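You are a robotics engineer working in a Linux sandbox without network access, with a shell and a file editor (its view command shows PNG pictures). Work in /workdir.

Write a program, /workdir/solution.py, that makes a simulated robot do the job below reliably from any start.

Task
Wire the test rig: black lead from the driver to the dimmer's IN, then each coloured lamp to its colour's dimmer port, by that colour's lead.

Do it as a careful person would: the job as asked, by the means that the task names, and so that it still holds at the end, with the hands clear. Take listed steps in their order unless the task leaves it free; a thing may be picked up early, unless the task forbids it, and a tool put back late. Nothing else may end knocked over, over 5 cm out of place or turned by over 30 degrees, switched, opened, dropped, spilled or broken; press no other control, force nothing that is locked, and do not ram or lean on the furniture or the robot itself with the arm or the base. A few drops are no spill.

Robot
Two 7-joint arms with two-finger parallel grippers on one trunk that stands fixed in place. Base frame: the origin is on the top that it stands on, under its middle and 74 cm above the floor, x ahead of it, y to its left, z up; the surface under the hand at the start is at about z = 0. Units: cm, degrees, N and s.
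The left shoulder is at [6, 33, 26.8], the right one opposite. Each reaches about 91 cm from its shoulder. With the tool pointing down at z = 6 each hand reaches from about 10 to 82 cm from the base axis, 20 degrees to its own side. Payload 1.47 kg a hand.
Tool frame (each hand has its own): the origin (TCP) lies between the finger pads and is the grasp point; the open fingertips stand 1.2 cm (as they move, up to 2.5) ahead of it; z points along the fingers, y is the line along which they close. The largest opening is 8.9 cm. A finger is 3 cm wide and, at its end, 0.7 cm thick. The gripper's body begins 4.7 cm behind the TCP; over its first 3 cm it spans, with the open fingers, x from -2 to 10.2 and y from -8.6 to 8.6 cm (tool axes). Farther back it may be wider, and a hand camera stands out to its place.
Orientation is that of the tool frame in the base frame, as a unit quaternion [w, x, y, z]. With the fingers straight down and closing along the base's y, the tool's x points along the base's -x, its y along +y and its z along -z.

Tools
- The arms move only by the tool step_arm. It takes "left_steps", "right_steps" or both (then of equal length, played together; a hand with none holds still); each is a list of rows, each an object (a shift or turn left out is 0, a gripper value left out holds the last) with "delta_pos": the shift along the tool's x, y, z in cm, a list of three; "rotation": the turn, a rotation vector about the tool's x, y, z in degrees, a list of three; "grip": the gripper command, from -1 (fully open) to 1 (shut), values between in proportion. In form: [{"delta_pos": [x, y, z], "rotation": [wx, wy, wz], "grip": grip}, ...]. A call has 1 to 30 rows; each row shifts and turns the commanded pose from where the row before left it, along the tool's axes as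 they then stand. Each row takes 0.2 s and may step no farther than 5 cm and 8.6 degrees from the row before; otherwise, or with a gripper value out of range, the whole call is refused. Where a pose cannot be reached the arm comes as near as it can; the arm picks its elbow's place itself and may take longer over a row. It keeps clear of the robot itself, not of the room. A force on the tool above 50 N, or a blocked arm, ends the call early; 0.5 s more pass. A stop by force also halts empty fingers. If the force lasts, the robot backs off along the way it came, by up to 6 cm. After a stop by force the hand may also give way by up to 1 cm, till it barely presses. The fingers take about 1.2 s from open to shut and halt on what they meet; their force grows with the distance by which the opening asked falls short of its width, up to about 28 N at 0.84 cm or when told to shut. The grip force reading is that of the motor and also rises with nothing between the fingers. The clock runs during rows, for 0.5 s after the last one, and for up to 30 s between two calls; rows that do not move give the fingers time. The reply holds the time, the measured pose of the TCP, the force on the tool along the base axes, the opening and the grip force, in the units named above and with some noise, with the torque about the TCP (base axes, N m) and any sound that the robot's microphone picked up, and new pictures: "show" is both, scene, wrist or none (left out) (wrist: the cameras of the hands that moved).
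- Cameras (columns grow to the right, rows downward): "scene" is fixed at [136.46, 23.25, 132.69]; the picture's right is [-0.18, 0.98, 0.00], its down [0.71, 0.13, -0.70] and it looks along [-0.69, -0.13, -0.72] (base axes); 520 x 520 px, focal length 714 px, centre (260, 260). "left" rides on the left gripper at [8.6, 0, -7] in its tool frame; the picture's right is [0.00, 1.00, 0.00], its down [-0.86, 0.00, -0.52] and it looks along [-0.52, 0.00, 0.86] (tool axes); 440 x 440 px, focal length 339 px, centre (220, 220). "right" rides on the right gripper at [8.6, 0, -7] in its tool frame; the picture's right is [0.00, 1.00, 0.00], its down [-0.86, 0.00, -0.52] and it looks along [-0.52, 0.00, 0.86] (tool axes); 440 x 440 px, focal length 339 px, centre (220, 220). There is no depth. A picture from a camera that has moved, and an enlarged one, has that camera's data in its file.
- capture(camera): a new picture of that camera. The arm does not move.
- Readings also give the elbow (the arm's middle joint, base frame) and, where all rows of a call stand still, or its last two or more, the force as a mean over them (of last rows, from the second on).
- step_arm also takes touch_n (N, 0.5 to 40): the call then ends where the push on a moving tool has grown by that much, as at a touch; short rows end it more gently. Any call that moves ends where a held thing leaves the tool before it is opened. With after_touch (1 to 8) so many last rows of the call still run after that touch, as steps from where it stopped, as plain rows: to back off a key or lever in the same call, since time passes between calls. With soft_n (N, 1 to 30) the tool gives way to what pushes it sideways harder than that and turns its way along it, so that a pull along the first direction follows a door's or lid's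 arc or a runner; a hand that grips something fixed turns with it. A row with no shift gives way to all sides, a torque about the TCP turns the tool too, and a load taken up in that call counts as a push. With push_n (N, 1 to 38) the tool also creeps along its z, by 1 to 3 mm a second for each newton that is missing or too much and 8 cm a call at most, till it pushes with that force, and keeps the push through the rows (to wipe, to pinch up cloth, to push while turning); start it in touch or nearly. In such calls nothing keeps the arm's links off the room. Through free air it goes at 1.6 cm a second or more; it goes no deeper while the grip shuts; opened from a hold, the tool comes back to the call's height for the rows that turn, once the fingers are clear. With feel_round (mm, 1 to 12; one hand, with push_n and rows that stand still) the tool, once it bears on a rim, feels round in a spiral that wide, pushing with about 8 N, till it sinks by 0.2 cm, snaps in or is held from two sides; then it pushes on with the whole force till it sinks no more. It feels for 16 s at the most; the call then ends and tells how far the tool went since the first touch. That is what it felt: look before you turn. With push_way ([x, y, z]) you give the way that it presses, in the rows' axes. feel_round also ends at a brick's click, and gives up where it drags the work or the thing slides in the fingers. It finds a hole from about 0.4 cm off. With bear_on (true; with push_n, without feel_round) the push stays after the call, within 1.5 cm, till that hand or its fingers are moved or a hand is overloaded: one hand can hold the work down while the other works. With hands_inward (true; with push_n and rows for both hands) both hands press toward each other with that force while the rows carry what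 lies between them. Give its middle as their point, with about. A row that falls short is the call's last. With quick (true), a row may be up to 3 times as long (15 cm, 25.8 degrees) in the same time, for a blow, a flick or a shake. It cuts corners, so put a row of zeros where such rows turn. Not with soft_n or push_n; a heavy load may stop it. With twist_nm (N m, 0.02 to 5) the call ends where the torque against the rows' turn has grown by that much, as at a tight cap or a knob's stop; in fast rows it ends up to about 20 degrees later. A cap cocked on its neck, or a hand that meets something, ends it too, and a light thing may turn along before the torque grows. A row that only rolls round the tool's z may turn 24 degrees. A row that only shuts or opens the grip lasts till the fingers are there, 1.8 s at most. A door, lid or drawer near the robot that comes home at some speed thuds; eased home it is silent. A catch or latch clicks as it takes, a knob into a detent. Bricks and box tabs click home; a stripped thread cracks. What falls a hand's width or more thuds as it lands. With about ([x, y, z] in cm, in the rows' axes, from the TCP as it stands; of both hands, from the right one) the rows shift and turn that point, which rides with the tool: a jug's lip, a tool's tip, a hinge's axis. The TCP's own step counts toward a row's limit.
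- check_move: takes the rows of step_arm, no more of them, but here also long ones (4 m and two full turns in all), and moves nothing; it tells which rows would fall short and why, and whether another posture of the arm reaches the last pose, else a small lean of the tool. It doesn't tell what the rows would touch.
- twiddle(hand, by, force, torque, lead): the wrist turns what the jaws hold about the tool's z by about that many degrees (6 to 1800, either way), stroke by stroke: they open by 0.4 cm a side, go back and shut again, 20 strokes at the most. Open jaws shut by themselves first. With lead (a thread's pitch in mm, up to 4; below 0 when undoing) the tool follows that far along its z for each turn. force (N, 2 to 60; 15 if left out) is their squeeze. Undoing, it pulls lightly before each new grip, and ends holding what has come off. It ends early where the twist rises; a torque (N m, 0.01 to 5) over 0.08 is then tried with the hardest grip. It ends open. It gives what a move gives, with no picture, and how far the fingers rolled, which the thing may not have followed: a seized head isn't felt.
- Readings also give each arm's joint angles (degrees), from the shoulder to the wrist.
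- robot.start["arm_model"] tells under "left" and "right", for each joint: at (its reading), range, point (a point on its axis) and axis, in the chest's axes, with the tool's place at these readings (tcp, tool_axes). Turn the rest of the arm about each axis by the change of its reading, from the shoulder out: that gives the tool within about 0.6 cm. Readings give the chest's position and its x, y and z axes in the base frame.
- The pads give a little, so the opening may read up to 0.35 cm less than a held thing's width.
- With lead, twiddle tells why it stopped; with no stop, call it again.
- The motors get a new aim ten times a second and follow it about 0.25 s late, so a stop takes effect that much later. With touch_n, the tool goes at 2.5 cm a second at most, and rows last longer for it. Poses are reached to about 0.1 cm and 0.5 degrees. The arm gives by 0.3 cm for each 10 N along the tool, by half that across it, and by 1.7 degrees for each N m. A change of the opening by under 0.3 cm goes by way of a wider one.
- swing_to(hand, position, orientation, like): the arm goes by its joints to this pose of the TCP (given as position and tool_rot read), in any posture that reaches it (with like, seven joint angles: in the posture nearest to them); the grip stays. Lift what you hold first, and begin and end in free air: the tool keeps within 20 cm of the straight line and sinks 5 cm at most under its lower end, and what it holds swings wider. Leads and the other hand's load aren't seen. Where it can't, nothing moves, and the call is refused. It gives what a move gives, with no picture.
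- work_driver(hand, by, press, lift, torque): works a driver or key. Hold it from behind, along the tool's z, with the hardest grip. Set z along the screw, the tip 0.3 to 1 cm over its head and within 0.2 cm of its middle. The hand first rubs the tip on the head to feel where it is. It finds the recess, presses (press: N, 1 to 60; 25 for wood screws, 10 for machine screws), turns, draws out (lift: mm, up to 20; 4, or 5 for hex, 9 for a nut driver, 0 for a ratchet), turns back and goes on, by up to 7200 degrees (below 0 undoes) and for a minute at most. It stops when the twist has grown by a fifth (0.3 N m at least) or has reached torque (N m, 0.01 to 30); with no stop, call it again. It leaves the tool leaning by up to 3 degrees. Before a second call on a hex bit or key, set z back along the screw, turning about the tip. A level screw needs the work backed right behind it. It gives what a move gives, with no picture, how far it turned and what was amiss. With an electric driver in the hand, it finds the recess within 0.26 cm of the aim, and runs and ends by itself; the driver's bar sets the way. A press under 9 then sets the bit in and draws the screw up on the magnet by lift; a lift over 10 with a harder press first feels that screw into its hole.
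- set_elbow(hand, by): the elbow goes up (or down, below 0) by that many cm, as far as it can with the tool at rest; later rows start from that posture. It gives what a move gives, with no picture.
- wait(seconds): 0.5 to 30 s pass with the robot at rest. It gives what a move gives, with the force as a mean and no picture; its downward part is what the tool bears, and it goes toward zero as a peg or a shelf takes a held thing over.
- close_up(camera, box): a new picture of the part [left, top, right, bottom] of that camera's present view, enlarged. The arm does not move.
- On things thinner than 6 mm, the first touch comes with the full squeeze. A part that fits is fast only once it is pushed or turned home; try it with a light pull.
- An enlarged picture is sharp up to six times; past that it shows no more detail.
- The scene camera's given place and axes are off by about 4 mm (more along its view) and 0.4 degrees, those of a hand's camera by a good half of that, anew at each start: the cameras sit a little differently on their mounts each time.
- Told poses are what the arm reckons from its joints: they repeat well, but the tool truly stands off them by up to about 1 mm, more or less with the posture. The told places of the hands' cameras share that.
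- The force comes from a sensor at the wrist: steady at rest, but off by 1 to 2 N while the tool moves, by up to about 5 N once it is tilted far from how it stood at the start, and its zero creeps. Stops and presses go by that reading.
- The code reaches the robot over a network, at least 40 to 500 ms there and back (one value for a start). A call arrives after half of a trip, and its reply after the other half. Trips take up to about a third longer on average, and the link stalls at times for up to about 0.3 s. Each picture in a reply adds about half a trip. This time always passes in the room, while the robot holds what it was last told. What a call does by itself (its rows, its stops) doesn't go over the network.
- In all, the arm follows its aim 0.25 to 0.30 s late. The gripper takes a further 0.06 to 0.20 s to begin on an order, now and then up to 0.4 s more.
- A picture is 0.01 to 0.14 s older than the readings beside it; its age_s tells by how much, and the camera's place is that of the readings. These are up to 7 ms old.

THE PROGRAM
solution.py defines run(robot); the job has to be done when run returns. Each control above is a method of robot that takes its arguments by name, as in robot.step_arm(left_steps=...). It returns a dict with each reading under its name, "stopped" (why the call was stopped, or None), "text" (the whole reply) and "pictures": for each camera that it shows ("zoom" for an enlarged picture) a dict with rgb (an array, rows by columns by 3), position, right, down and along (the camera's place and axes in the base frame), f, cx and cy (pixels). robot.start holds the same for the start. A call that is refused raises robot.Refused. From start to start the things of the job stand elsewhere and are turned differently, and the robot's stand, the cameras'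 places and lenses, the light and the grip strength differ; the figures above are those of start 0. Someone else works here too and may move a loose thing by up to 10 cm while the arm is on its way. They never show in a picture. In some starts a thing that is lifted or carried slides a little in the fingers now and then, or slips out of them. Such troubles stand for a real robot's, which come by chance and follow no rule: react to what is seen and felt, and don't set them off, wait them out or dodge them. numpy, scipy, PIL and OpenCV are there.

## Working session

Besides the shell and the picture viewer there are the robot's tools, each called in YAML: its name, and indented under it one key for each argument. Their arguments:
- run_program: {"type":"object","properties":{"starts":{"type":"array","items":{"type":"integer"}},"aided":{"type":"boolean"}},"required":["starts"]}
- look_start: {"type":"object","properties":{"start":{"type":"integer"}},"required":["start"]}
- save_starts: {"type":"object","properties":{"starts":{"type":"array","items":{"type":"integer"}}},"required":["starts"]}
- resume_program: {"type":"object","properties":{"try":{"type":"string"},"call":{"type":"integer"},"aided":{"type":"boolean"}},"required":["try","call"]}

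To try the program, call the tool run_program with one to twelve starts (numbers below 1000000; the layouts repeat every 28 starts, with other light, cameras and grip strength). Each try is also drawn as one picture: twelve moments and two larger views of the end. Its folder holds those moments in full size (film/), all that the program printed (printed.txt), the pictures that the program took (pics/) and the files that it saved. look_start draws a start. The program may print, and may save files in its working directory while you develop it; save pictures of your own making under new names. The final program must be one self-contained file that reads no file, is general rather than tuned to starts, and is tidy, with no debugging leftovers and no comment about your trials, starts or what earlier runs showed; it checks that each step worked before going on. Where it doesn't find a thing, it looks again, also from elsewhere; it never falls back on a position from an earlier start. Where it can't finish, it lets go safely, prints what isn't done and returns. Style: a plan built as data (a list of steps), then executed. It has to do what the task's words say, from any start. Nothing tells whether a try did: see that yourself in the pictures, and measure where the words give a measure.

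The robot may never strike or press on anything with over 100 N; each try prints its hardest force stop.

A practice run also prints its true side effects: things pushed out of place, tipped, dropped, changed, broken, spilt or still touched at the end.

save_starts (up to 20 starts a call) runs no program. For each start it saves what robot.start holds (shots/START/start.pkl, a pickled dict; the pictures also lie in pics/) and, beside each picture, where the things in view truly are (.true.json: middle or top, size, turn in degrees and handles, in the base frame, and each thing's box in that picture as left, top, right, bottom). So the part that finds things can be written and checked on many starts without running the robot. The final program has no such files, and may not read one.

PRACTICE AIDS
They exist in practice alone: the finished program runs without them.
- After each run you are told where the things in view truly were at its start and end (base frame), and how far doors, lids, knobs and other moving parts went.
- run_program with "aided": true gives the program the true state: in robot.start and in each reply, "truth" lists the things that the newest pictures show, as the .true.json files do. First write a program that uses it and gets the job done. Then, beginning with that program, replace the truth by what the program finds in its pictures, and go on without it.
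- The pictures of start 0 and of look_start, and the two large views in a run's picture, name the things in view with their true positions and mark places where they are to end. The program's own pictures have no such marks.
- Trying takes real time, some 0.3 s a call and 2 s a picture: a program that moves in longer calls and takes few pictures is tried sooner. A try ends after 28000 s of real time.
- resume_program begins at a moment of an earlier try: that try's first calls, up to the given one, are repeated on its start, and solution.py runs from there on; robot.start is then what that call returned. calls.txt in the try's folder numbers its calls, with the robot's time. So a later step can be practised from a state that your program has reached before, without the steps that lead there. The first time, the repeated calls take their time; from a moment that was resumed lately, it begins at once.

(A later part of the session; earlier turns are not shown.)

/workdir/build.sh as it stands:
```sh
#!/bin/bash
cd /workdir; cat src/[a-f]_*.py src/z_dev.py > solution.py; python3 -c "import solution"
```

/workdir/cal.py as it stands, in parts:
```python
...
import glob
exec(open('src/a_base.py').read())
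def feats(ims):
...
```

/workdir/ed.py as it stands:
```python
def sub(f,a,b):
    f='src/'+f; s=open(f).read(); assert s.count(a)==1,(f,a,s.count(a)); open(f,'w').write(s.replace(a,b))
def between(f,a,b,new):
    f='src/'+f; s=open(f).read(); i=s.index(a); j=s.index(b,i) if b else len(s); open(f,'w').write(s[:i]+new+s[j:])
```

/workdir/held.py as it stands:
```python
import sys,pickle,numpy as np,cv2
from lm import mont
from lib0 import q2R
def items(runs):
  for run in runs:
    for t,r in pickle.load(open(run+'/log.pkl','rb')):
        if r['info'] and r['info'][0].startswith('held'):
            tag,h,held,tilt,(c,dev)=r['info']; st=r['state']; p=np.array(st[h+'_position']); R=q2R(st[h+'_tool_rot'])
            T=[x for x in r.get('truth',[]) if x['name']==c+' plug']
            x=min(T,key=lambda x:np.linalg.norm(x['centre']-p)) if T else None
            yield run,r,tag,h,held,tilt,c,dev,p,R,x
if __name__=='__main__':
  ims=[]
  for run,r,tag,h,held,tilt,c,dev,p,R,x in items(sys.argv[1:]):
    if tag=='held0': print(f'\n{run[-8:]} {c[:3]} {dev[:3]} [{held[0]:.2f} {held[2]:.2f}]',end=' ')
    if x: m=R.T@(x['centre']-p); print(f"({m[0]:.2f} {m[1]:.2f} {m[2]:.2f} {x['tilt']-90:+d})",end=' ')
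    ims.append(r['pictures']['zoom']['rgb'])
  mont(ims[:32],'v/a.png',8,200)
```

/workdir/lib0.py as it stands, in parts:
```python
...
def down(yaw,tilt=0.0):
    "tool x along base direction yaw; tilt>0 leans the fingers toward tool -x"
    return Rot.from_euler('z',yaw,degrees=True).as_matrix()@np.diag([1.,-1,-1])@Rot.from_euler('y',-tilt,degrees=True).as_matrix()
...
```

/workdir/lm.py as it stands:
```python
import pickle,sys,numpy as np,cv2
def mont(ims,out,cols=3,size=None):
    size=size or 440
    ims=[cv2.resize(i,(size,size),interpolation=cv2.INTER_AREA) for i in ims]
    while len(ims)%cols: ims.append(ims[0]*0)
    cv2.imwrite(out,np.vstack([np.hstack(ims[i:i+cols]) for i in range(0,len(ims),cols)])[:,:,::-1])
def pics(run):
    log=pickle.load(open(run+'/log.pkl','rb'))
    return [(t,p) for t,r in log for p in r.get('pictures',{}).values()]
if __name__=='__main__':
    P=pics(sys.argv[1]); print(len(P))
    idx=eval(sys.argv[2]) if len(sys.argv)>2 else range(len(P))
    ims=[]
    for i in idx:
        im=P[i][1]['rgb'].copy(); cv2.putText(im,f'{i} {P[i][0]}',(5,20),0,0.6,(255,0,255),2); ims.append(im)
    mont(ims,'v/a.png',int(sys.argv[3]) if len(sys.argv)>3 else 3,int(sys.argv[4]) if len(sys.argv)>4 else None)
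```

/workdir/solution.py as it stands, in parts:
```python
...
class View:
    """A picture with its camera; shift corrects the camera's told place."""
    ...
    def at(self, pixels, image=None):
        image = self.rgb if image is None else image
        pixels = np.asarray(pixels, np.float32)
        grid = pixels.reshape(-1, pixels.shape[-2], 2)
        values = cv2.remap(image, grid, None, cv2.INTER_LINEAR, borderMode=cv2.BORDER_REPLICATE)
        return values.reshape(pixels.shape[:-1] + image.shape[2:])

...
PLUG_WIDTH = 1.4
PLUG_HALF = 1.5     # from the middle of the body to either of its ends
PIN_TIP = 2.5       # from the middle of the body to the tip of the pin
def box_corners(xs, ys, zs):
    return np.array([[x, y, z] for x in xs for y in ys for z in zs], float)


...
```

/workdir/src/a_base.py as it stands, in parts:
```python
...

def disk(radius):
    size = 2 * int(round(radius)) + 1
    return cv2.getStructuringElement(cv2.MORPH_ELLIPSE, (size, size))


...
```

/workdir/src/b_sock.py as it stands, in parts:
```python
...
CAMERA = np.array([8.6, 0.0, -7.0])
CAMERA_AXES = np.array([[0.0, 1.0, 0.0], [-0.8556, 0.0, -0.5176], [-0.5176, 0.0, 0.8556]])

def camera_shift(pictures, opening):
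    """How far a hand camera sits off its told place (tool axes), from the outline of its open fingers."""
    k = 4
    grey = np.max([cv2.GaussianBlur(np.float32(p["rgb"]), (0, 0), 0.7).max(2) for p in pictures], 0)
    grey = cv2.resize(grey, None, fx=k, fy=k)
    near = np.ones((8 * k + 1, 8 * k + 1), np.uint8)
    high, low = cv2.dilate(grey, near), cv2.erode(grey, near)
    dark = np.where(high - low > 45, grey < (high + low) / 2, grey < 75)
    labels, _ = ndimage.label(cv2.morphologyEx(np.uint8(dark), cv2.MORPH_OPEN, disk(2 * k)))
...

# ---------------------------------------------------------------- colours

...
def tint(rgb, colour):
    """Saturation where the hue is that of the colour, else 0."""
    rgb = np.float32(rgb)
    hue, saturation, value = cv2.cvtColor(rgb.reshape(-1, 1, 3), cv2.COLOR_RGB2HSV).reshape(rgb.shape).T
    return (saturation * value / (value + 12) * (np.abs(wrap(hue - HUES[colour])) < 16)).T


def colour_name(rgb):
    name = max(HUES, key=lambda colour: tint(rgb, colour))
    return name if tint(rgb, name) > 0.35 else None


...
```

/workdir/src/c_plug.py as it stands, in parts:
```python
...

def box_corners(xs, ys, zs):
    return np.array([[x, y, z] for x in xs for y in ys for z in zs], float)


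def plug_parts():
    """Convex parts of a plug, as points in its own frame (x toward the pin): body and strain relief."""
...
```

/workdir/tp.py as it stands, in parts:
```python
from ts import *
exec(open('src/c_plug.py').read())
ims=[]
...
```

```bash
cd /workdir && cat > src/e_hand.py <<'E'


# ---------------------------------------------------------------- the plug in the hand

HAND_BOX = (140, 215, 300, 375)


@dataclass
class Hold:
    """Where a plug's middle is in the tool frame, and the tilt of the tool at which the plug is level."""
    x: float
    z: float
    tilt: float

    @property
    def middle(self):
        return np.array([self.x, 0.0, self.z])

    def is_sound(self):
        return -1.7 < self.x < -0.1 and 0.5 < self.z < 2.8 and -3 < self.tilt < 25


def plug_edges():
    """Edges of a plug that cross the picture: (weight, side, [(x, y, z, radius of the rounding)]), pin toward -x, z down."""
    front = [(0.22 - PLUG_HALF, y, -0.48, 0.22) for y in (-0.48, -0.4, -0.32, 0.32, 0.4, 0.48)]
    rear = [(PLUG_HALF - 0.22, y, 0.48, radius) for y, radius in ((-0.54, 0.21), (-0.46, 0.22), (0.46, 0.22), (0.54, 0.21))]
    pin = [(0.25 - PIN_TIP, y, 0.0, np.sqrt(0.25 ** 2 - y ** 2)) for y in (-0.12, -0.04, 0.04, 0.12)]
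    tail = [(PLUG_HALF + 1.0, 0.29 * np.sin(a), 0.29 * np.cos(a), 0.0) for a in np.radians([-50, 50, 150, 180, 210])]
    collar = [(PLUG_HALF, 0.45 * np.sin(a), 0.45 * np.cos(a), 0.0) for a in np.radians([140, 160, 180, 200, 220])]
    return [(0.35, 1, front), (0.3, -1, rear), (0.1, 1, pin), (0.1, 1, tail), (0.15, 1, collar)]


def in_hand_pixels(view, shift, holds, spots, side=1):
    """Pixels of the plug's spots for each of the holds (x, z, tilt)."""
    x, y, z, radius = np.array(spots).T
    cos, sin = np.cos(np.radians(holds[:, 2:])), np.sin(np.radians(holds[:, 2:]))
    points = np.stack(np.broadcast_arrays(holds[:, :1] + cos * x + sin * z, y, holds[:, 1:2] - sin * x + cos * z), -1)
    seen = (points - CAMERA - shift) @ CAMERA_AXES.T + np.outer(side * radius, [0, 1, 0])
    return view.f * seen[..., :2] / seen[..., 2:] + view.centre


def find_hold(view, shift, colour, expected):
    """How the plug sits between the fingers, or None if no plug of the colour is seen there."""
    rgb = cv2.GaussianBlur(view.rgb, (0, 0), sigmaX=2.0, sigmaY=1.3)
    slope = np.linalg.norm(np.gradient(np.log(rgb + 25), axis=0), axis=2)
    edges = np.float32(slope / (slope + 0.04) * (slope / (cv2.dilate(slope, np.ones((9, 1))) + 1e-6)))
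    prior = np.array([expected.x, expected.z, expected.tilt])

    def best_of(holds):
        fit = sum(weight * view.at(in_hand_pixels(view, shift, holds, spots, side), edges).mean(1)
                  for weight, side, spots in plug_edges())
        doubt = 0.05 * np.log1p((((holds - prior) / [0.5, 0.12, 3.0]) ** 2).sum(1))
        return holds[np.argmax(fit - doubt)], fit[np.argmax(fit - doubt)], np.max(fit - doubt)

    slides = box_corners(np.arange(-1.5, 1.5, 0.025), np.arange(-0.96, 1.0, 0.04), (0,))
    hold, fit, _ = max((best_of(prior + slides + [0, 0, pitch]) for pitch in np.arange(-30, 31, 1.5)), key=lambda r: r[2])
    back = [(x, y, -PLUG_WIDTH / 2, 0.0) for x in np.linspace(-1.2, 1.8, 12) for y in (-0.3, 0.0, 0.3)]
    share = looks_like(view.at(in_hand_pixels(view, shift, hold[None], back))[0], colour).mean()
    find_hold.info = (fit, share)
    return Hold(*hold) if fit > 0.25 and share > 0.3 else None
E
python3 - <<'E'
from ed import *
sub('b_sock.py','''def colour_name(rgb):''','''def looks_like(rgb, colour):
    return (rgb.max(-1) < 125) & (np.ptp(rgb, axis=-1) < 30) if colour == "black" else tint(rgb, colour) > 0.3


def colour_name(rgb):''')
E
./build.sh; cat > th.py <<'E'
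import sys,time,numpy as np,cv2
from solution import *
from held import items
from lm import mont
E={};ims=[]
for run,r,tag,h,held,tilt,c,dev,p,R,x in items(sys.argv[1:]):
    v=View(r['pictures']['zoom']); sh=r['shift'][h]; t0=time.time()
    H=find_hold(v,sh,c,Hold(held[0],held[2],tilt)); dt=time.time()-t0
    m=R.T@(x['centre']-p) if x else np.zeros(3)
    e=np.array([H.x-m[0],H.z-m[2],H.tilt-tilt,*find_hold.info]) if H else None
    bad=e is None or abs(e[0])>0.25 or abs(e[1])>0.2 or abs(e[2])>4
    if e is not None: E.setdefault((tag,c=='black'),[]).append(e)
    if bad: print(run[-10:],r['n'],tag,c,m,e if H else find_hold.info)
    if H and (bad or len(ims)<4):
        im=r['pictures']['zoom']['rgb'].copy()
        for w,s,sp in plug_edges():
            for q in in_hand_pixels(v,sh,np.array([[H.x,H.z,H.tilt]]),sp,s)[0]: cv2.circle(im,tuple(np.int32(q*4)),5,(0,255,0),-1,shift=2)
        ims.append(im)
for k,e in E.items(): e=np.array(e); print(k,len(e),np.median(e,0),e.std(0),e.min(0)[3:])
print(dt); mont(ims[:12],'v/a.png',4,360)
E
python3 th.py runs/011_* runs/008_* | tail -40
```

```text
011_start6 183 held0 blue [-0.67  0.07  2.16] [-0.44  0.52 -1.5   0.67  1.  ]
011_start6 185 held1 blue [-0.75 -0.02  2.18] [0.06 0.01 4.5  0.51 1.  ]
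011_start6 187 held2 blue [-0.59 -0.03  2.24] [-0.07 -0.04  6.    0.46  1.  ]
008_start1 27 held0 black [-0.72 -0.04  2.18] [-0.32  0.01  0.    0.47  1.  ]
008_start1 47 held0 black [-0.8  -0.06  2.21] [ 0.18 -0.21  7.5   0.5   1.  ]
008_start1 51 held2 black [-0.8   0.06  2.21] [ 0.06 -0.05  6.    0.41  1.  ]
008_start1 67 held0 yellow [-0.86 -0.04  2.09] [-0.1   0.11  7.5   0.47  1.  ]
008_start1 89 held1 yellow [-0.75  0.03  2.36] [-0.26  0.05  1.5   0.45  1.  ]
008_start1 127 held0 red [-0.86 -0.    2.11] [-0.05  0.12  7.5   0.49  1.  ]
008_start1 131 held2 red [-0.84  0.01  2.18] [ 0.33 -0.03  1.5   0.34  1.  ]
008_start1 147 held0 blue [-0.97 -0.09  2.13] [-0.08  0.09  7.5   0.48  1.  ]
008_start1 167 held0 blue [-0.64 -0.09  2.07] [-0.29  0.06 -1.5   0.46  1.  ]
008_start4 27 held0 black [-0.78  0.01  2.19] [ 0.32 -0.06 -1.5   0.35  1.  ]
008_start4 29 held1 black [-0.74  0.02  2.15] [-0.15  0.19  7.5   0.46  1.  ]
008_start4 31 held2 black [-0.78  0.    2.21] [-0.09  0.13  7.5   0.44  1.  ]
008_start4 47 held0 black [-0.36  0.07  2.46] [-0.12  0.24 10.5   0.49  1.  ]
008_start4 49 held1 black [-0.38 -0.02  2.44] [-0.1   0.25 10.5   0.51  1.  ]
008_start4 115 held0 yellow [-0.53 -0.13  2.82] [ 0.77 -0.14 -1.5   0.27  0.94]
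008_start4 117 held1 yellow [-0.53 -0.07  2.8 ] [-0.66 -0.25  0.    0.3   0.64]
008_start4 119 held2 yellow [-0.58 -0.16  2.79] [-0.74 -0.08  0.    0.35  0.56]
008_start4 138 held1 yellow [-0.51  0.02  2.18] [0.27 0.06 3.   0.45 1.  ]
008_start4 140 held2 yellow [-0.49  0.01  2.17] [0.25 0.07 3.   0.4  1.  ]
008_start4 187 held0 yellow [-0.67 -0.01  2.46] [0.28 0.01 4.5  0.37 1.  ]
008_start4 207 held0 red [-0.81 -0.02  2.12] [-0.1   0.1   7.5   0.44  1.  ]
008_start4 211 held2 red [-0.85  0.02  2.2 ] [ 0.29 -0.11 -1.5   0.33  1.  ]
008_start4 227 held0 red [-0.58  0.05  2.09] [ 0.48 -0.05  1.5   0.37  1.  ]
008_start4 229 held1 red [-0.56 -0.03  2.1 ] [ 0.43 -0.02  1.5   0.44  1.  ]
008_start4 231 held2 red [-0.52 -0.02  2.05] [ 0.49 -0.09  3.    0.43  1.  ]
008_start4 247 held0 blue [-0.49  0.05  2.12] [0.29 0.06 3.   0.38 1.  ]
008_start4 249 held1 blue [-0.48  0.03  2.1 ] [0.26 0.12 3.   0.41 1.  ]
008_start4 251 held2 blue [-0.46  0.01  2.1 ] [0.19 0.04 9.   0.42 1.  ]
008_start4 269 held1 blue [-0.66  0.01  2.09] [-0.08  0.09  7.5   0.4   1.  ]
008_start4 271 held2 blue [-0.66  0.03  2.12] [-0.05  0.06  7.5   0.4   1.  ]
('held0', True) 16 [-0.26  0.09 -0.75  0.51  1.  ] [0.27 0.24 4.84 0.12 0.01] [0.33 0.97]
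('held1', True) 16 [-0.1  -0.01  1.5   0.51  1.  ] [0.14 0.11 3.68 0.08 0.03] [0.36 0.86]
('held2', True) 16 [-0.09  0.02  2.25  0.5   1.  ] [0.16 0.09 3.51 0.05 0.  ] [0.41 1.  ]
('held0', False) 47 [-0.14  0.07  0.    0.5   1.  ] [0.29 0.23 3.94 0.12 0.04] [0.27 0.75]
('held1', False) 47 [-0.1   0.04  1.5   0.48  1.  ] [0.23 0.13 2.53 0.08 0.07] [0.3  0.64]
('held2', False) 48 [-0.11  0.04  1.5   0.46  1.  ] [1.73 0.43 3.37 0.1  0.11] [0.3  0.39]
0.4673020839691162
```

View /workdir/v/a.png

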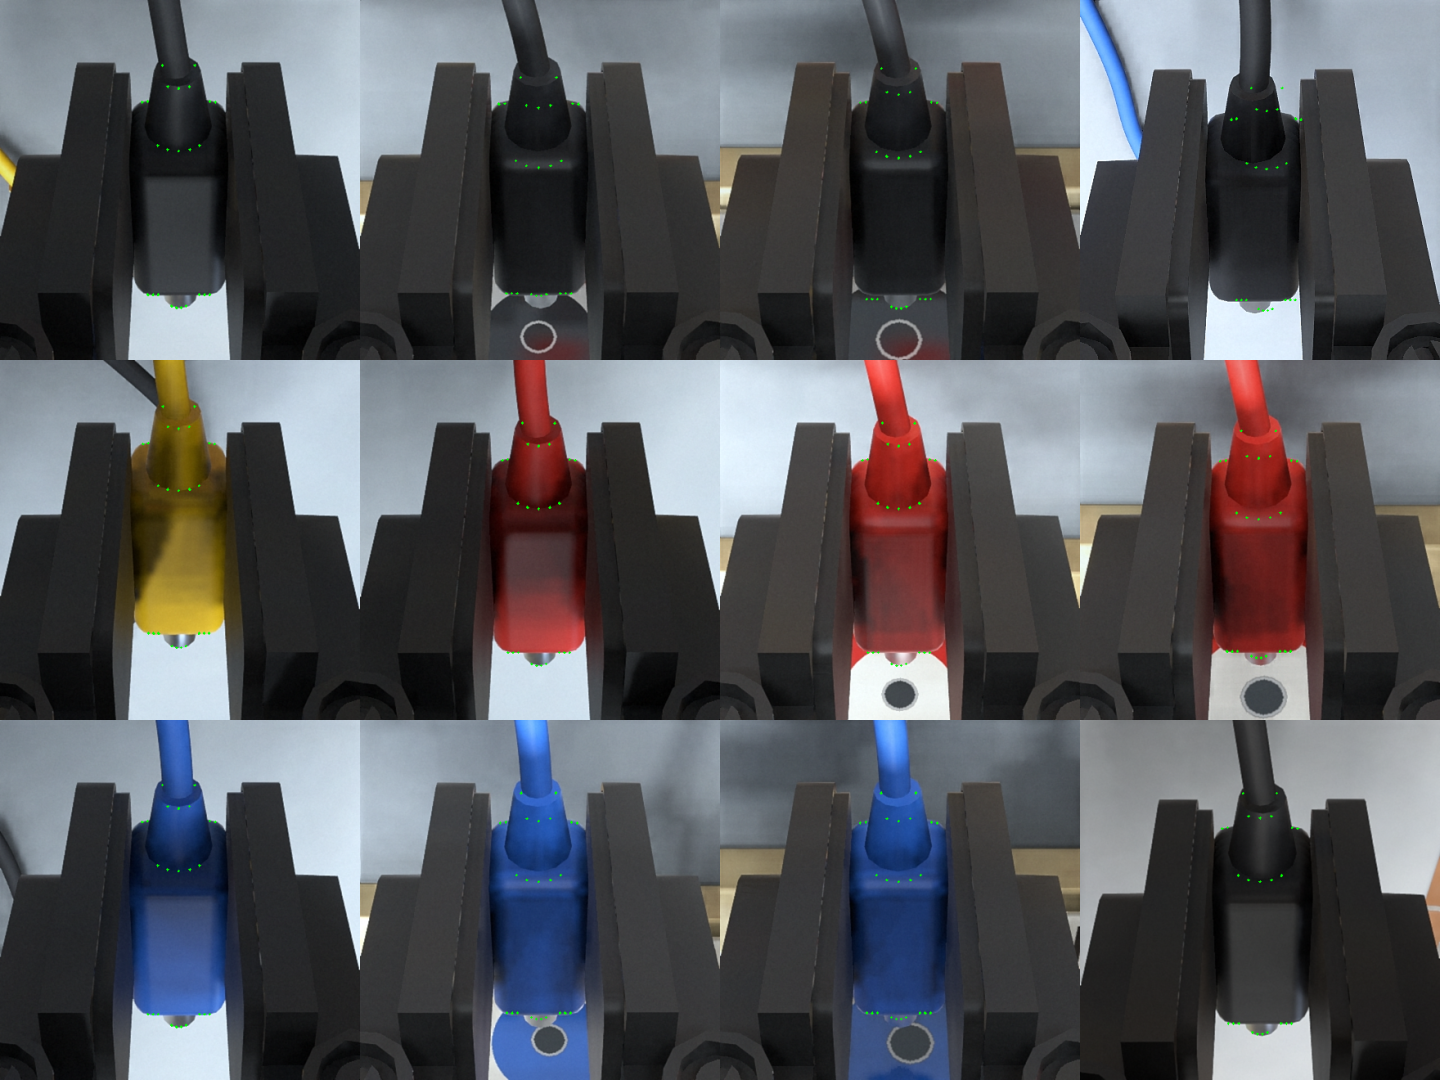

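```bash
cd /workdir && cat > th2.py <<'E'
import sys,time,numpy as np,cv2
from solution import *
from held import items
acc={};S={}
for run,r,tag,h,held,tilt,c,dev,p,R,x in items(sys.argv[1:]):
    S[run[-11:],h]=r['shift'][h]
    if tag!='held0' or abs(tilt-5)>1.5 or not x or abs(r['state'][h+'_gripper_width']-1.405)>0.02 or not r['shift'][h].any(): continue
    v=View(r['pictures']['zoom']); sh=r['shift'][h]
    rgb=cv2.GaussianBlur(v.rgb,(0,0),1.0); g=np.log(rgb+25)
    sl=np.float32(np.linalg.norm(np.gradient(g,axis=0),axis=2)); mag=np.float32(np.hypot(sl,np.linalg.norm(np.gradient(g,axis=1),axis=2)))
    holds=np.array([[held[0]+d,held[2],tilt] for d in np.arange(-0.6,0.6,0.005)])
    w,s,sp=plug_edges()[0]; H=holds[np.argmax(v.at(in_hand_pixels(v,sh,holds,sp,s),sl).mean(1))]
    m=R.T@(x['centre']-p)
    # rectify on the plug's mid plane
    X,Y=np.meshgrid(np.arange(3.3,-3,-0.01),np.arange(-1.2,1.2,0.01),indexing='ij')
    px=in_hand_pixels(v,sh,H[None],np.stack([X,Y,0*X,0*X],-1).reshape(-1,4))[0].reshape(*X.shape,2)
    acc.setdefault(0,[]).append(v.at(px,mag/(mag+0.06))); acc.setdefault('e',[]).append((H[0]-m[0],H[1]-m[2])); last=(v,sh,H,px)
print(np.mean(acc['e'],0),np.std(acc['e'],0),len(acc['e']))
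for k,s in S.items(): print(k,s,end='; ')
im=np.mean(acc[0],0); im=cv2.cvtColor(np.uint8(im/im.max()*255),cv2.COLOR_GRAY2BGR); im=cv2.resize(im,None,fx=2,fy=2)
v,sh,H,px=last
for w,s,sp in plug_edges():
    for q in in_hand_pixels(v,sh,H[None],sp,s)[0]:
        i,j=np.unravel_index(np.argmin(np.linalg.norm(px-q,axis=2)),px.shape[:2]); cv2.circle(im,(int(2*j),int(2*i)),2,(0,0,255),-1)
cv2.imwrite('v/a.png',cv2.rotate(im,cv2.ROTATE_90_COUNTERCLOCKWISE))
E
python3 th2.py runs/011_* runs/008_*
```

```text
[ 0.08 -0.  ] [0.07 0.04] 22
('011_start15', 'right') [-0.17  0.02 -0.03]; ('011_start15', 'left') [ 0.65 -0.1  -0.88]; ('011_start19', 'right') [0. 0. 0.]; ('011_start19', 'left') [ 0.06 -0.23  0.11]; ('011_start20', 'right') [-0.02 -0.13  0.18]; ('011_start20', 'left') [0. 0. 0.]; ('011_start22', 'right') [ 0.17  0.15 -0.22]; ('011_start22', 'left') [0. 0. 0.]; ('/011_start4', 'right') [0. 0. 0.]; ('/011_start4', 'left') [0. 0. 0.]; ('/011_start6', 'right') [-0.08  0.01 -0.19]; ('/011_start6', 'left') [-0.01  0.01  0.23]; ('/008_start1', 'right') [0. 0. 0.]; ('/008_start1', 'left') [0. 0. 0.]; ('/008_start4', 'right') [0. 0. 0.]; ('/008_start4', 'left') [0. 0. 0.]; 
```

View /workdir/v/a.png

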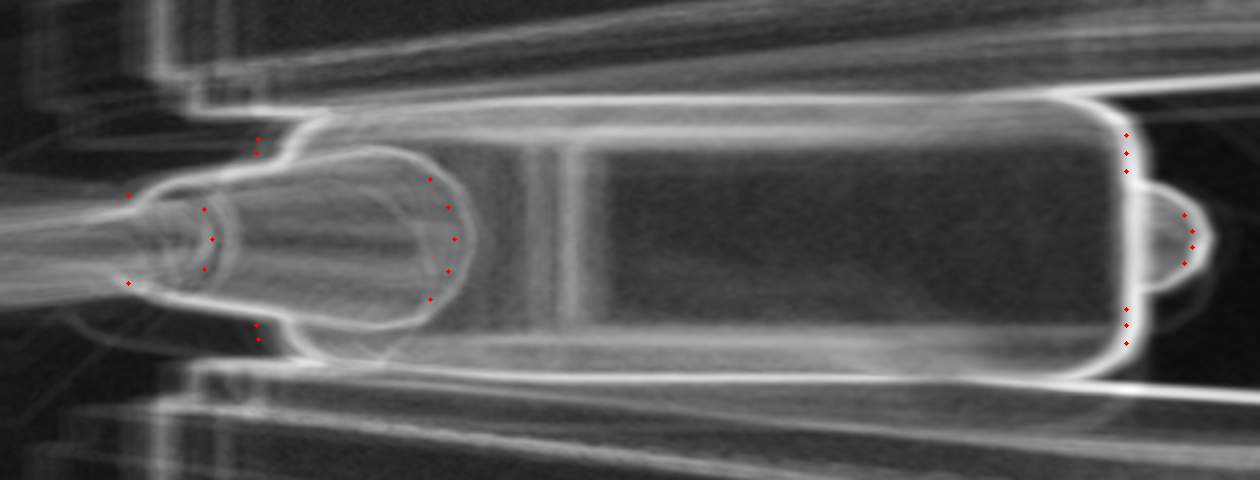

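```bash
cd /workdir && python3 - <<'E'
from ed import *
between('b_sock.py','def camera_shift','# ---------------------------------------------------------------- colours','''def tool_pixels(view, shift, points):
    """Pixels of points given in the tool frame of the camera's own hand."""
    seen = (points - CAMERA - shift) @ CAMERA_AXES.T
    return view.f * seen[..., :2] / seen[..., 2:] + view.centre


def camera_shift(pictures, opening):
    """How far a hand camera sits off its told place (tool axes), from the outline of its open fingers."""
    view = View(pictures[0])
    light = np.mean([np.log(np.float32(p["rgb"]).max(2) + 25) for p in pictures], 0)
    light = cv2.GaussianBlur(light, (0, 0), 0.6)
    inner, outer = opening / 2, opening / 2 + 0.7
    outline = [((1.5, inner + 0.3, 1.17), (1.5, outer - 0.1, 1.17), (0, -1)),
               ((1.3, inner, 0.97), (-1.3, inner, 0.97), (-1, 0)),
               ((-1.5, inner, 0.7), (-1.5, inner, -1.5), (-1, 0))]

    def contrast(shifts, gap):
        total = 0.0
        for (start, end, outward), side in product(outline, (-1, 1)):
            pixels = tool_pixels(view, shifts[:, None], np.linspace(start, end, 10) * [1, side, 1])
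            across = gap * np.array(outward) * [side, 1]
            total = total + (view.at(pixels + across, light) - view.at(pixels - across, light)).mean(1)
        return total

    shift = np.zeros(3)
    for reach, gap in ((0.75, 1.5), (0.12, 0.8)):
        shifts = shift + box_corners(*[np.linspace(-reach, reach, 25)] * 3)
        shift = shifts[np.argmax(contrast(shifts, gap))]
    return shift


''')
s=open('src/c_plug.py').read()
f='''def box_corners(xs, ys, zs):
    return np.array([[x, y, z] for x in xs for y in ys for z in zs], float)


'''
sub('c_plug.py',f,'')
sub('a_base.py','def disk(radius):','''def box_corners(xs, ys, zs):
    return np.stack(np.meshgrid(xs, ys, zs, indexing="ij"), -1).reshape(-1, 3).astype(float)


def disk(radius):''')
E
sed -i 's/box_corners/lattice/g' src/*.py tl.py; ./build.sh; cat > tc.py <<'E'
import sys,pickle,numpy as np,cv2
from solution import *
from lm import mont
ims=[]
for run in sys.argv[1:]:
    log=pickle.load(open(run+'/log.pkl','rb'))
    for h in('left','right'):
        P=[r['pictures'][h] for t,r in log if t=='find_rig' and h in r.get('pictures',{})]
        w=log[3][1]['state'][h+'_gripper_width']; sh=camera_shift(P,w); print(run[-7:],h,w,sh,camera_shift(P[:2],w),camera_shift(P[2:],w))
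        im=cv2.resize(np.uint8(np.mean([p['rgb'] for p in P],0)**0.7*5.2),None,fx=3,fy=3); v=View(P[0]); i,o=w/2,w/2+0.7
        for s in(-1,1):
            for q in tool_pixels(v,sh,np.array([(1.5,i+.2,1.17),(1.5,o,1.17),(1.5,i,.97),(0,i,.97),(-1.5,i,.97),(-1.5,i,-1.5)])*[1,s,1]): cv2.circle(im,tuple(np.int32(q*3+1.5)),2,(0,255,0),-1)
        ims.append(np.hstack([im[720:1200,180:420],im[720:1200,900:1140]]))
mont(ims[:3],'v/a.png',3,480)
E
python3 tc.py runs/011_*
```

```text
start15 left 8.88 [ 0.25  0.1  -0.4 ] [ 0.27  0.1  -0.41] [ 0.25  0.1  -0.41]
start15 right 8.88 [-0.11 -0.05 -0.06] [-0.11 -0.05 -0.06] [-0.11 -0.05 -0.06]
start19 left 8.87 [ 0.16 -0.21  0.01] [ 0.16 -0.21  0.01] [ 0.17 -0.2   0.  ]
start19 right 8.87 [ 0.08 -0.02  0.07] [ 0.07 -0.03  0.08] [ 0.08 -0.02  0.07]
start20 left 8.88 [-0.01  0.05  0.29] [0.   0.05 0.28] [-0.01  0.05  0.29]
start20 right 8.88 [ 0.14 -0.11  0.02] [-0.11 -0.14  0.3 ] [ 0.14 -0.11  0.02]
start22 left 8.88 [ 0.18  0.12 -0.1 ] [ 0.18  0.12 -0.1 ] [ 0.18  0.12 -0.11]
start22 right 8.88 [ 0.24  0.08 -0.29] [ 0.24  0.08 -0.29] [ 0.24  0.08 -0.29]
_start4 left 8.87 [ 0.43  0.16 -0.66] [ 0.44  0.16 -0.66] [ 0.43  0.17 -0.66]
_start4 right 8.87 [-0.07  0.12 -0.02] [-0.06  0.11 -0.02] [-0.07  0.12 -0.02]
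_start6 left 8.89 [-0.04  0.    0.28] [-0.04  0.    0.28] [-0.04  0.01  0.28]
_start6 right 8.89 [ 0.   -0.05 -0.26] [-0.01 -0.06 -0.24] [ 0.01 -0.05 -0.27]
```

View /workdir/v/a.png

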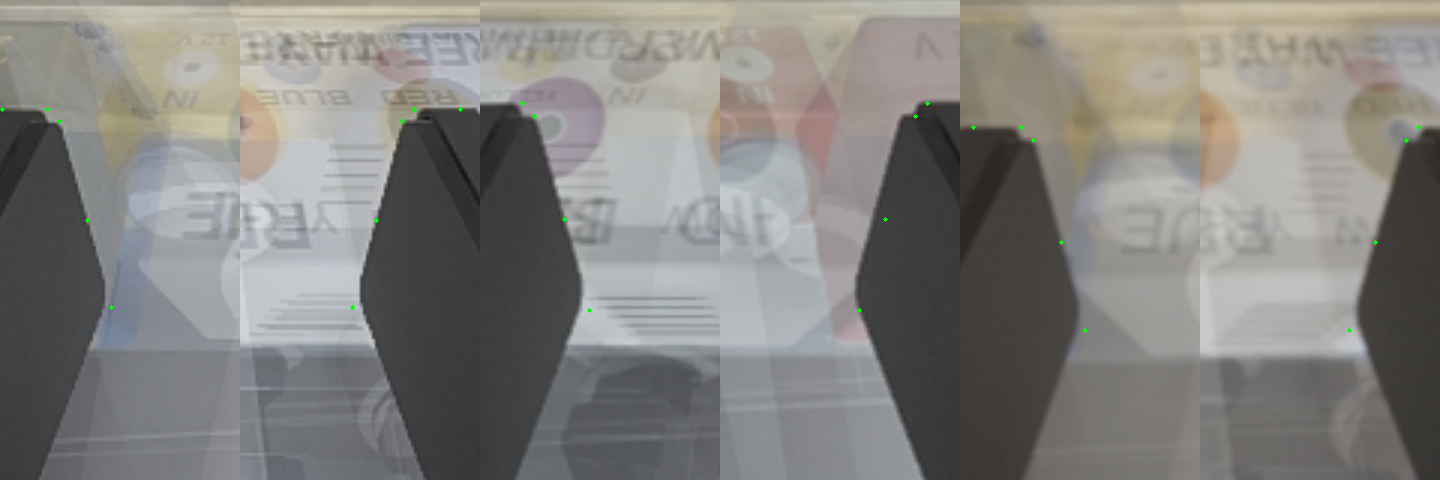

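```bash
cd /workdir && cat > tc2.py <<'E'
import sys,pickle,glob,numpy as np,cv2
from solution import *
from lm import pics
rows=[]
sets=[]
for run in sorted(glob.glob('runs/011_*')+glob.glob('runs/008_start1')):
    log=pickle.load(open(run+'/log.pkl','rb'))
    for h in('left','right'): sets.append((run,h,[r['pictures'][h] for t,r in log if t=='find_rig' and h in r.get('pictures',{})]))
for s in (0,2,5,7,11,13):
    P=pics(f'runs/007_start{s}')
    for h in('left','right'): sets.append((f'007_{s}',h,[p for t,p in P if t.endswith(h)]))
pickle.dump(sets,open('v/sets.pkl','wb'))
run,h,P=sets[2]; sh=np.array([0.06,-0.22,0.11]); v=View(P[0]); L=np.mean([np.log(np.float32(p['rgb']).max(2)+25) for p in P],0)
Z,X=np.meshgrid(np.arange(2,-3,-0.01),np.arange(2.5,-2.5,-0.01),indexing='ij'); out=[]
for s in(-1,1):
    im=v.at(tool_pixels(v,sh,np.stack([X,0*X+s*4.44,Z],-1)),L)
    g=cv2.GaussianBlur(im,(0,0),5)
    print('tip z at x',[(x,round(Z[60+np.argmin(np.diff(g[60:170,int((2.5-x)*100)])),0],2)) for x in (1,0.5,0,-0.5,-1)])
    print('far x at z',[(z,round(X[0,330+np.argmax(np.diff(g[int((2-z)*100),330:450]))],2)) for z in (0.5,0,-0.5,-1,-1.5,-2)])
    out.append(im)
im=np.hstack(out); cv2.imwrite('v/a.png',np.uint8((im-im.min())/np.ptp(im)*255))
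E
python3 tc2.py
```

```text
tip z at x [(1, 0.9), (0.5, 0.9), (0, 0.91), (-0.5, 0.9), (-1, 0.34)]
far x at z [(0.5, -0.8), (0, -0.8), (-0.5, -0.8), (-1, -0.8), (-1.5, -0.8), (-2, -0.8)]
tip z at x [(1, 1.37), (0.5, 1.02), (0, 0.44), (-0.5, 1.16), (-1, 1.18)]
far x at z [(0.5, -1.81), (0, -1.07), (-0.5, -1.85), (-1, -1.8), (-1.5, -0.99), (-2, -1.75)]
```

```bash
cd /workdir && sed -i 's/sets\[2\]/sets[4]/' tc2.py && python3 tc2.py
```

```text
tip z at x [(1, 1.07), (0.5, 1.07), (0, 1.06), (-0.5, 1.07), (-1, 1.08)]
far x at z [(0.5, -1.29), (0, -1.32), (-0.5, -1.33), (-1, -1.33), (-1.5, -1.33), (-2, -1.33)]
tip z at x [(1, 1.13), (0.5, 1.12), (0, 1.12), (-0.5, 1.13), (-1, 1.12)]
far x at z [(0.5, -1.37), (0, -1.4), (-0.5, -1.39), (-1, -1.39), (-1.5, -1.39), (-2, -1.4)]
```

```bash
cd /workdir && python3 - <<'E'
from ed import *
sub('b_sock.py','((1.3, inner, 0.97), (-1.3, inner, 0.97), (-1, 0))','((1.2, inner, 1.07), (-1.1, inner, 1.07), (-1, 0))')
sub('b_sock.py','((-1.5, inner, 0.7), (-1.5, inner, -1.5), (-1, 0))','((-1.38, inner, 0.5), (-1.38, inner, -1.5), (-1, 0))')
E
./build.sh; cat > tc3.py <<'E'
import pickle,numpy as np
from solution import *
A=[]
for run,h,P in pickle.load(open('v/sets.pkl','rb')):
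    a=camera_shift(P,8.88); A.append(a); b=camera_shift(P[:1],8.88)
    print(run[-7:],h[0],a,'' if abs(a-b).max()<0.05 else b,end=' | ')
print('\n',np.mean(A,0),np.std(A,0))
A=[camera_shift([pickle.load(open(f'shots/{s}/start.pkl','rb'))['pictures'][h]],8.88) for s in range(28) for h in('left','right')]
print(np.median(A,0),np.mean(A,0),np.std(A,0),np.abs(A).max(0))
E
python3 tc3.py
```

```text
_start1 l [-0.1  -0.15  0.06]  | _start1 r [-0.08 -0.08  0.28]  | start15 l [ 0.16  0.09 -0.29]  | start15 r [-0.1   0.01 -0.08]  | start19 l [ 0.07 -0.21  0.11]  | start19 r [-0.02 -0.03  0.18]  | start20 l [-0.1   0.06  0.4 ]  | start20 r [ 0.02 -0.12  0.14]  | start22 l [0.08 0.12 0.  ]  | start22 r [ 0.24  0.14 -0.29]  | _start4 l [ 0.36  0.16 -0.57]  | _start4 r [-0.06  0.18 -0.03]  | _start6 l [-0.14  0.    0.4 ]  | _start6 r [-0.01  0.   -0.25]  | 007_0 l [-0.11  0.14  0.02]  | 007_0 r [ 0.3   0.14 -0.45]  | 007_2 l [-0.12  0.26  0.  ]  | 007_2 r [ 0.14 -0.2  -0.27]  | 007_5 l [ 0.41  0.03 -0.24]  | 007_5 r [-0.01 -0.14  0.36]  | 007_7 l [-0.05  0.15  0.14]  | 007_7 r [ 0.31  0.02 -0.19]  | 007_11 l [ 0.22  0.1  -0.17]  | 007_11 r [-0.07 -0.26  0.23]  | 007_13 l [ 0.05 -0.1   0.31]  | 007_13 r [ 0.34 -0.12 -0.61]  | 
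 [ 0.07  0.01 -0.03] [0.17 0.14 0.28]
[ 0.06  0.02 -0.04] [ 0.07  0.02 -0.01] [0.17 0.15 0.27] [0.42 0.46 0.62]
```

```bash
cd /workdir && python3 - <<'E'
from ed import *
between('b_sock.py','    outline = [','    def contrast','''    outline = [((1.43, inner + 0.3, 1.19), (1.43, outer - 0.1, 1.19), (0, -1)),
               ((1.1, inner, 1.09), (-1.1, inner, 1.09), (-1, 0)),
               ((-1.45, inner, 0.5), (-1.45, inner, -1.5), (-1, 0))]

''')
between('e_hand.py','def plug_edges','def find_hold','''def plug_edges():
    """Edges of a plug that cross the picture, as weight and spots (x back, y, z down, rounding toward the pin's side)."""
    def rim(side, ys):
        return [(side * (0.35 - PLUG_HALF), y, side * (0.35 - PLUG_WIDTH / 2), side * np.sqrt(abs(y) * (0.7 - abs(y))))
                for y in np.outer(ys, (-1, 1)).flat]

    def arc(x, radius, angles):
        return [(x, radius * np.sin(a), radius * np.cos(a), 0.0) for a in np.radians(angles)]

    pin = [(0.25 - PIN_TIP, y, 0.0, np.sqrt(0.25 ** 2 - y ** 2)) for y in (-0.12, -0.04, 0.04, 0.12)]
    return [(0.35, rim(1, (0.33, 0.4, 0.47))), (0.3, rim(-1, (0.46, 0.53))), (0.12, pin),
            (0.08, arc(PLUG_HALF + 1.0, 0.29, (-50, 50, 150, 180, 210))), (0.15, arc(PLUG_HALF, 0.45, range(140, 221, 20)))]


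def in_hand_pixels(view, shift, holds, spots):
    """Pixels of the plug's spots for each of the holds (x, z, tilt)."""
    x, y, z, rounding = np.array(spots).T
    cos, sin = np.cos(np.radians(holds[:, 2:])), np.sin(np.radians(holds[:, 2:]))
    points = np.stack(np.broadcast_arrays(holds[:, :1] + cos * x + sin * z, y, holds[:, 1:2] - sin * x + cos * z), -1)
    return tool_pixels(view, shift, points + np.outer(rounding, CAMERA_AXES[1]))


''')
sub('e_hand.py','holds, spots, side), edges).mean(1)\n                  for weight, side, spots in','holds, spots), edges).mean(1)\n                  for weight, spots in')
s=open('th.py').read()
s=s.replace("sh=r['shift'][h];","sh=SH(run,h);").replace("for w,s,sp in","for w,sp in").replace(",sp,s)",",sp)").replace("E={};","""import pickle,functools
@functools.cache
def SH(run,h): return camera_shift([r['pictures'][h] for t,r in pickle.load(open(run+'/log.pkl','rb')) if t=='find_rig' and h in r.get('pictures',{})],8.88)
E={};""")
open('th.py','w').write(s)
E
./build.sh; python3 th.py runs/011_* runs/008_* | tail -40
```

```text
11_start15 51 held2 black [-0.76 -0.12  2.17] [ 0.11 -0.27 -1.5   0.65  0.97]
11_start15 252 held2 blue [-0.95 -0.05  2.07] [ 0.34 -0.32  1.5   0.68  1.  ]
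11_start19 143 held0 red [-0.55 -0.04  2.09] [ 0.11 -0.24  1.5   0.68  1.  ]
11_start20 27 held0 black [-0.72  0.01  2.15] [ 0.26 -0.28  1.5   0.71  1.  ]
11_start20 47 held0 black [-0.52 -0.08  2.35] [ 0.19 -0.2   1.5   0.69  1.  ]
11_start20 147 held0 blue [-0.58  0.    2.11] [ 0.18 -0.22  1.5   0.67  1.  ]
11_start20 151 held2 blue [-0.64  0.03  2.16] [ 0.23 -0.27  1.5   0.68  1.  ]
11_start22 83 held0 yellow [-0.62  0.02  2.11] [ 0.18 -0.26  1.5   0.72  1.  ]
011_start4 166 held0 red [-0.84  0.    2.11] [ 0.25 -0.22  1.5   0.68  0.94]
011_start6 47 held0 black [-0.77 -0.07  2.2 ] [ 0.2  -0.23  1.5   0.7   1.  ]
011_start6 87 held0 yellow [-1.21  0.09  7.95] (0.30176207, 0.0)
011_start6 89 held1 yellow [ 7.45 10.31  8.35] (0.39585283, 0.25)
011_start6 91 held2 yellow [11.22 10.22  5.65] [-12.55  -2.8   16.5    0.51   0.39]
011_start6 127 held2 red [-0.71  0.04  2.22] [-0.    0.01 -4.5   0.7   1.  ]
011_start6 163 held0 blue [-0.62  0.    2.2 ] [ 0.23 -0.21 -1.5   0.66  1.  ]
008_start1 27 held0 black [-0.72 -0.04  2.18] [ 0.3  -0.43  3.    0.74  0.97]
008_start4 115 held0 yellow [-0.53 -0.13  2.82] [ 0.17 -0.22  9.    0.39  1.  ]
008_start4 117 held1 yellow [-0.53 -0.07  2.8 ] [-0.31 -0.05  1.5   0.35  0.97]
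008_start4 119 held2 yellow [-0.58 -0.16  2.79] [-0.26 -0.12 -1.5   0.28  0.86]
('held0', True) 16 [ 0.13 -0.13  0.    0.66  1.  ] [0.08 0.11 1.29 0.05 0.01] [0.52 0.97]
('held1', True) 16 [ 0.04 -0.06  0.    0.69  1.  ] [0.07 0.05 0.92 0.05 0.  ] [0.54 1.  ]
('held2', True) 16 [ 0.07 -0.07  0.    0.64  1.  ] [0.05 0.07 1.21 0.04 0.01] [0.52 0.97]
('held0', False) 47 [ 0.1  -0.09  0.    0.64  1.  ] [0.07 0.07 1.47 0.06 0.03] [0.39 0.81]
('held1', False) 47 [ 0.07 -0.05  0.    0.65  1.  ] [0.08 0.06 0.96 0.06 0.04] [0.35 0.75]
('held2', False) 48 [ 0.07 -0.08  0.    0.64  1.  ] [1.81 0.39 2.57 0.07 0.09] [0.28 0.39]
0.6366233825683594
```

```bash
cd /workdir && cat > solution.py <<'E'
def run(robot):
    def show(t,r): print(t,r['right_position'],r['right_force'],r['right_gripper_width'],r['right_finger_force'],round(r['time'],1),(r['stopped'] or '')[30:90])
    r=robot.step_arm(right_steps=[{"grip":1}],touch_n=12); show('touch',r)
    r=robot.step_arm(right_steps=[{"grip":1},{},{}],soft_n=6); show('soft',r)
    robot.close_up(camera='right',box=[120,195,320,395])
E
```

```text
(no output)
```

resume_program:
  try: "011_start6"
  call: 84

```text
start 6: the program ran to its end; ended at 134 s after 3 calls; force stops 1, the hardest at 50 N; side effects: tr yellow lead a is still touched; picture: runs/012_start6/film.png
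truly, at the start (base frame, cm): blue lead middle [46.1, 9.6, 0.2]; blue plug middle [46.9, -9.9, 0.7], turned -71.0 degrees; blue plug middle [45.3, 29.0, 0.7], turned 105.0 degrees; black lead middle [41.5, 0.0, 0.2]; black plug middle [45.3, -19.1, 0.7], turned -60.0 degrees; black plug middle [37.6, 19.1, 0.7], turned 118.0 degrees; yellow lead middle [36.8, 4.2, 0.2]; yellow plug middle [39.7, -21.7, 0.7], turned -82.0 degrees; yellow plug middle [33.8, 30.0, 0.7], turned 117.0 degrees; red lead middle [27.6, 11.4, 0.2]; red plug middle [27.9, -14.6, 0.7], turned -95.0 degrees; red plug middle [27.2, 37.3, 0.7], turned 89.0 degrees
truly, at the end (base frame, cm): blue lead middle [46.1, 9.6, 0.2]; blue plug middle [46.9, -9.9, 0.7], turned -71.0 degrees; blue plug middle [45.3, 29.0, 0.7], turned 105.0 degrees; black lead middle [35.5, -8.5, 2.2]; black plug middle [25.6, -15.0, 4.3], turned 152.0 degrees; black plug middle [25.6, -2.2, 4.3], turned 171.0 degrees; yellow lead middle [36.8, 17.7, 1.0]; yellow plug middle [39.2, -7.9, 0.7], turned 8.0 degrees; yellow plug middle [25.6, 37.4, 4.2], turned 101.0 degrees; red lead middle [27.6, 11.4, 0.2]; red plug middle [27.9, -14.6, 0.7], turned -95.0 degrees; red plug middle [27.2, 37.3, 0.7], turned 89.0 degrees
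touch [39.33, -6.13, 3.61] [-1.7, -0.8, 5.3] 1.4 28.0 131.9  the force on the tool passed its limit at 50 N (the reading
soft [39.33, -6.14, 3.65] [0.1, -0.3, 0.3] 1.4 27.6 133.8
```

```bash
cd /workdir && cat > solution.py <<'E'
def run(robot):
    def show(t,r): print(t,r['right_position'],r['right_tool_rot'],r['right_force'],r['right_gripper_width'],r['right_finger_force'],round(r['time'],1),(r['stopped'] or '')[30:90])
    show('start',dict(robot.start,stopped=None))
    robot.close_up(camera='right',box=[120,195,320,395])
    r=robot.step_arm(right_steps=[{"grip":1},{},{}],soft_n=6); show('soft',r)
    robot.close_up(camera='right',box=[120,195,320,395])
    r=robot.step_arm(right_steps=[{"delta_pos":[0,0,-1.3]}]*4); show('up',r)
    robot.close_up(camera='right',box=[120,195,320,395])
E
```

```text
(no output)
```

resume_program:
  try: "011_start6"
  call: 84

```text
start 6: the program ran to its end; ended at 136 s after 5 calls; force stops 0; side effects: none; picture: runs/013_start6/film.png
truly, at the start (base frame, cm): blue lead middle [46.1, 9.6, 0.2]; blue plug middle [46.9, -9.9, 0.7], turned -71.0 degrees; blue plug middle [45.3, 29.0, 0.7], turned 105.0 degrees; black lead middle [41.5, 0.0, 0.2]; black plug middle [45.3, -19.1, 0.7], turned -60.0 degrees; black plug middle [37.6, 19.1, 0.7], turned 118.0 degrees; yellow lead middle [36.8, 4.2, 0.2]; yellow plug middle [39.7, -21.7, 0.7], turned -82.0 degrees; yellow plug middle [33.8, 30.0, 0.7], turned 117.0 degrees; red lead middle [27.6, 11.4, 0.2]; red plug middle [27.9, -14.6, 0.7], turned -95.0 degrees; red plug middle [27.2, 37.3, 0.7], turned 89.0 degrees
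truly, at the end (base frame, cm): blue lead middle [46.1, 9.6, 0.2]; blue plug middle [46.9, -9.9, 0.7], turned -71.0 degrees; blue plug middle [45.3, 29.0, 0.7], turned 105.0 degrees; black lead middle [35.5, -8.6, 2.1]; black plug middle [25.6, -15.0, 4.2], turned 141.0 degrees; yellow lead middle [32.2, 17.5, 0.9]; yellow plug middle [28.6, -7.8, 0.7], turned -8.0 degrees; yellow plug middle [25.6, 37.4, 4.2], turned 88.0 degrees; red lead middle [27.4, 11.4, 0.2]; red plug middle [27.9, -14.6, 0.7], turned -151.0 degrees; red plug middle [27.2, 37.4, 0.7], turned 86.0 degrees
start [39.14, -6.34, 3.04] [0.031, 0.733, 0.678, -0.03] [-0.1, -0.4, -0.3] 2.89 0.1 130.1 
soft [39.2, -6.33, 3.21] [0.032, 0.735, 0.677, -0.029] [0.5, -0.6, 2.8] 1.48 28.4 132.8 
up [39.19, -5.87, 8.29] [0.03, 0.735, 0.677, -0.03] [-0.1, 0.0, 0.0] 0.0 22.2 135.1  the held thing left the tool; the commanded pose is now the
```

```bash
cd /workdir && python3 -c "
import glob,cv2,numpy as np
f=sorted(glob.glob('runs/013_start6/pics/*.png'))[-3:]; print(f); cv2.imwrite('v/a.png',np.hstack([cv2.imread(x) for x in f]))"
```

```text
['runs/013_start6/pics/107_zoom.png', 'runs/013_start6/pics/109_zoom.png', 'runs/013_start6/pics/111_zoom.png']
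```

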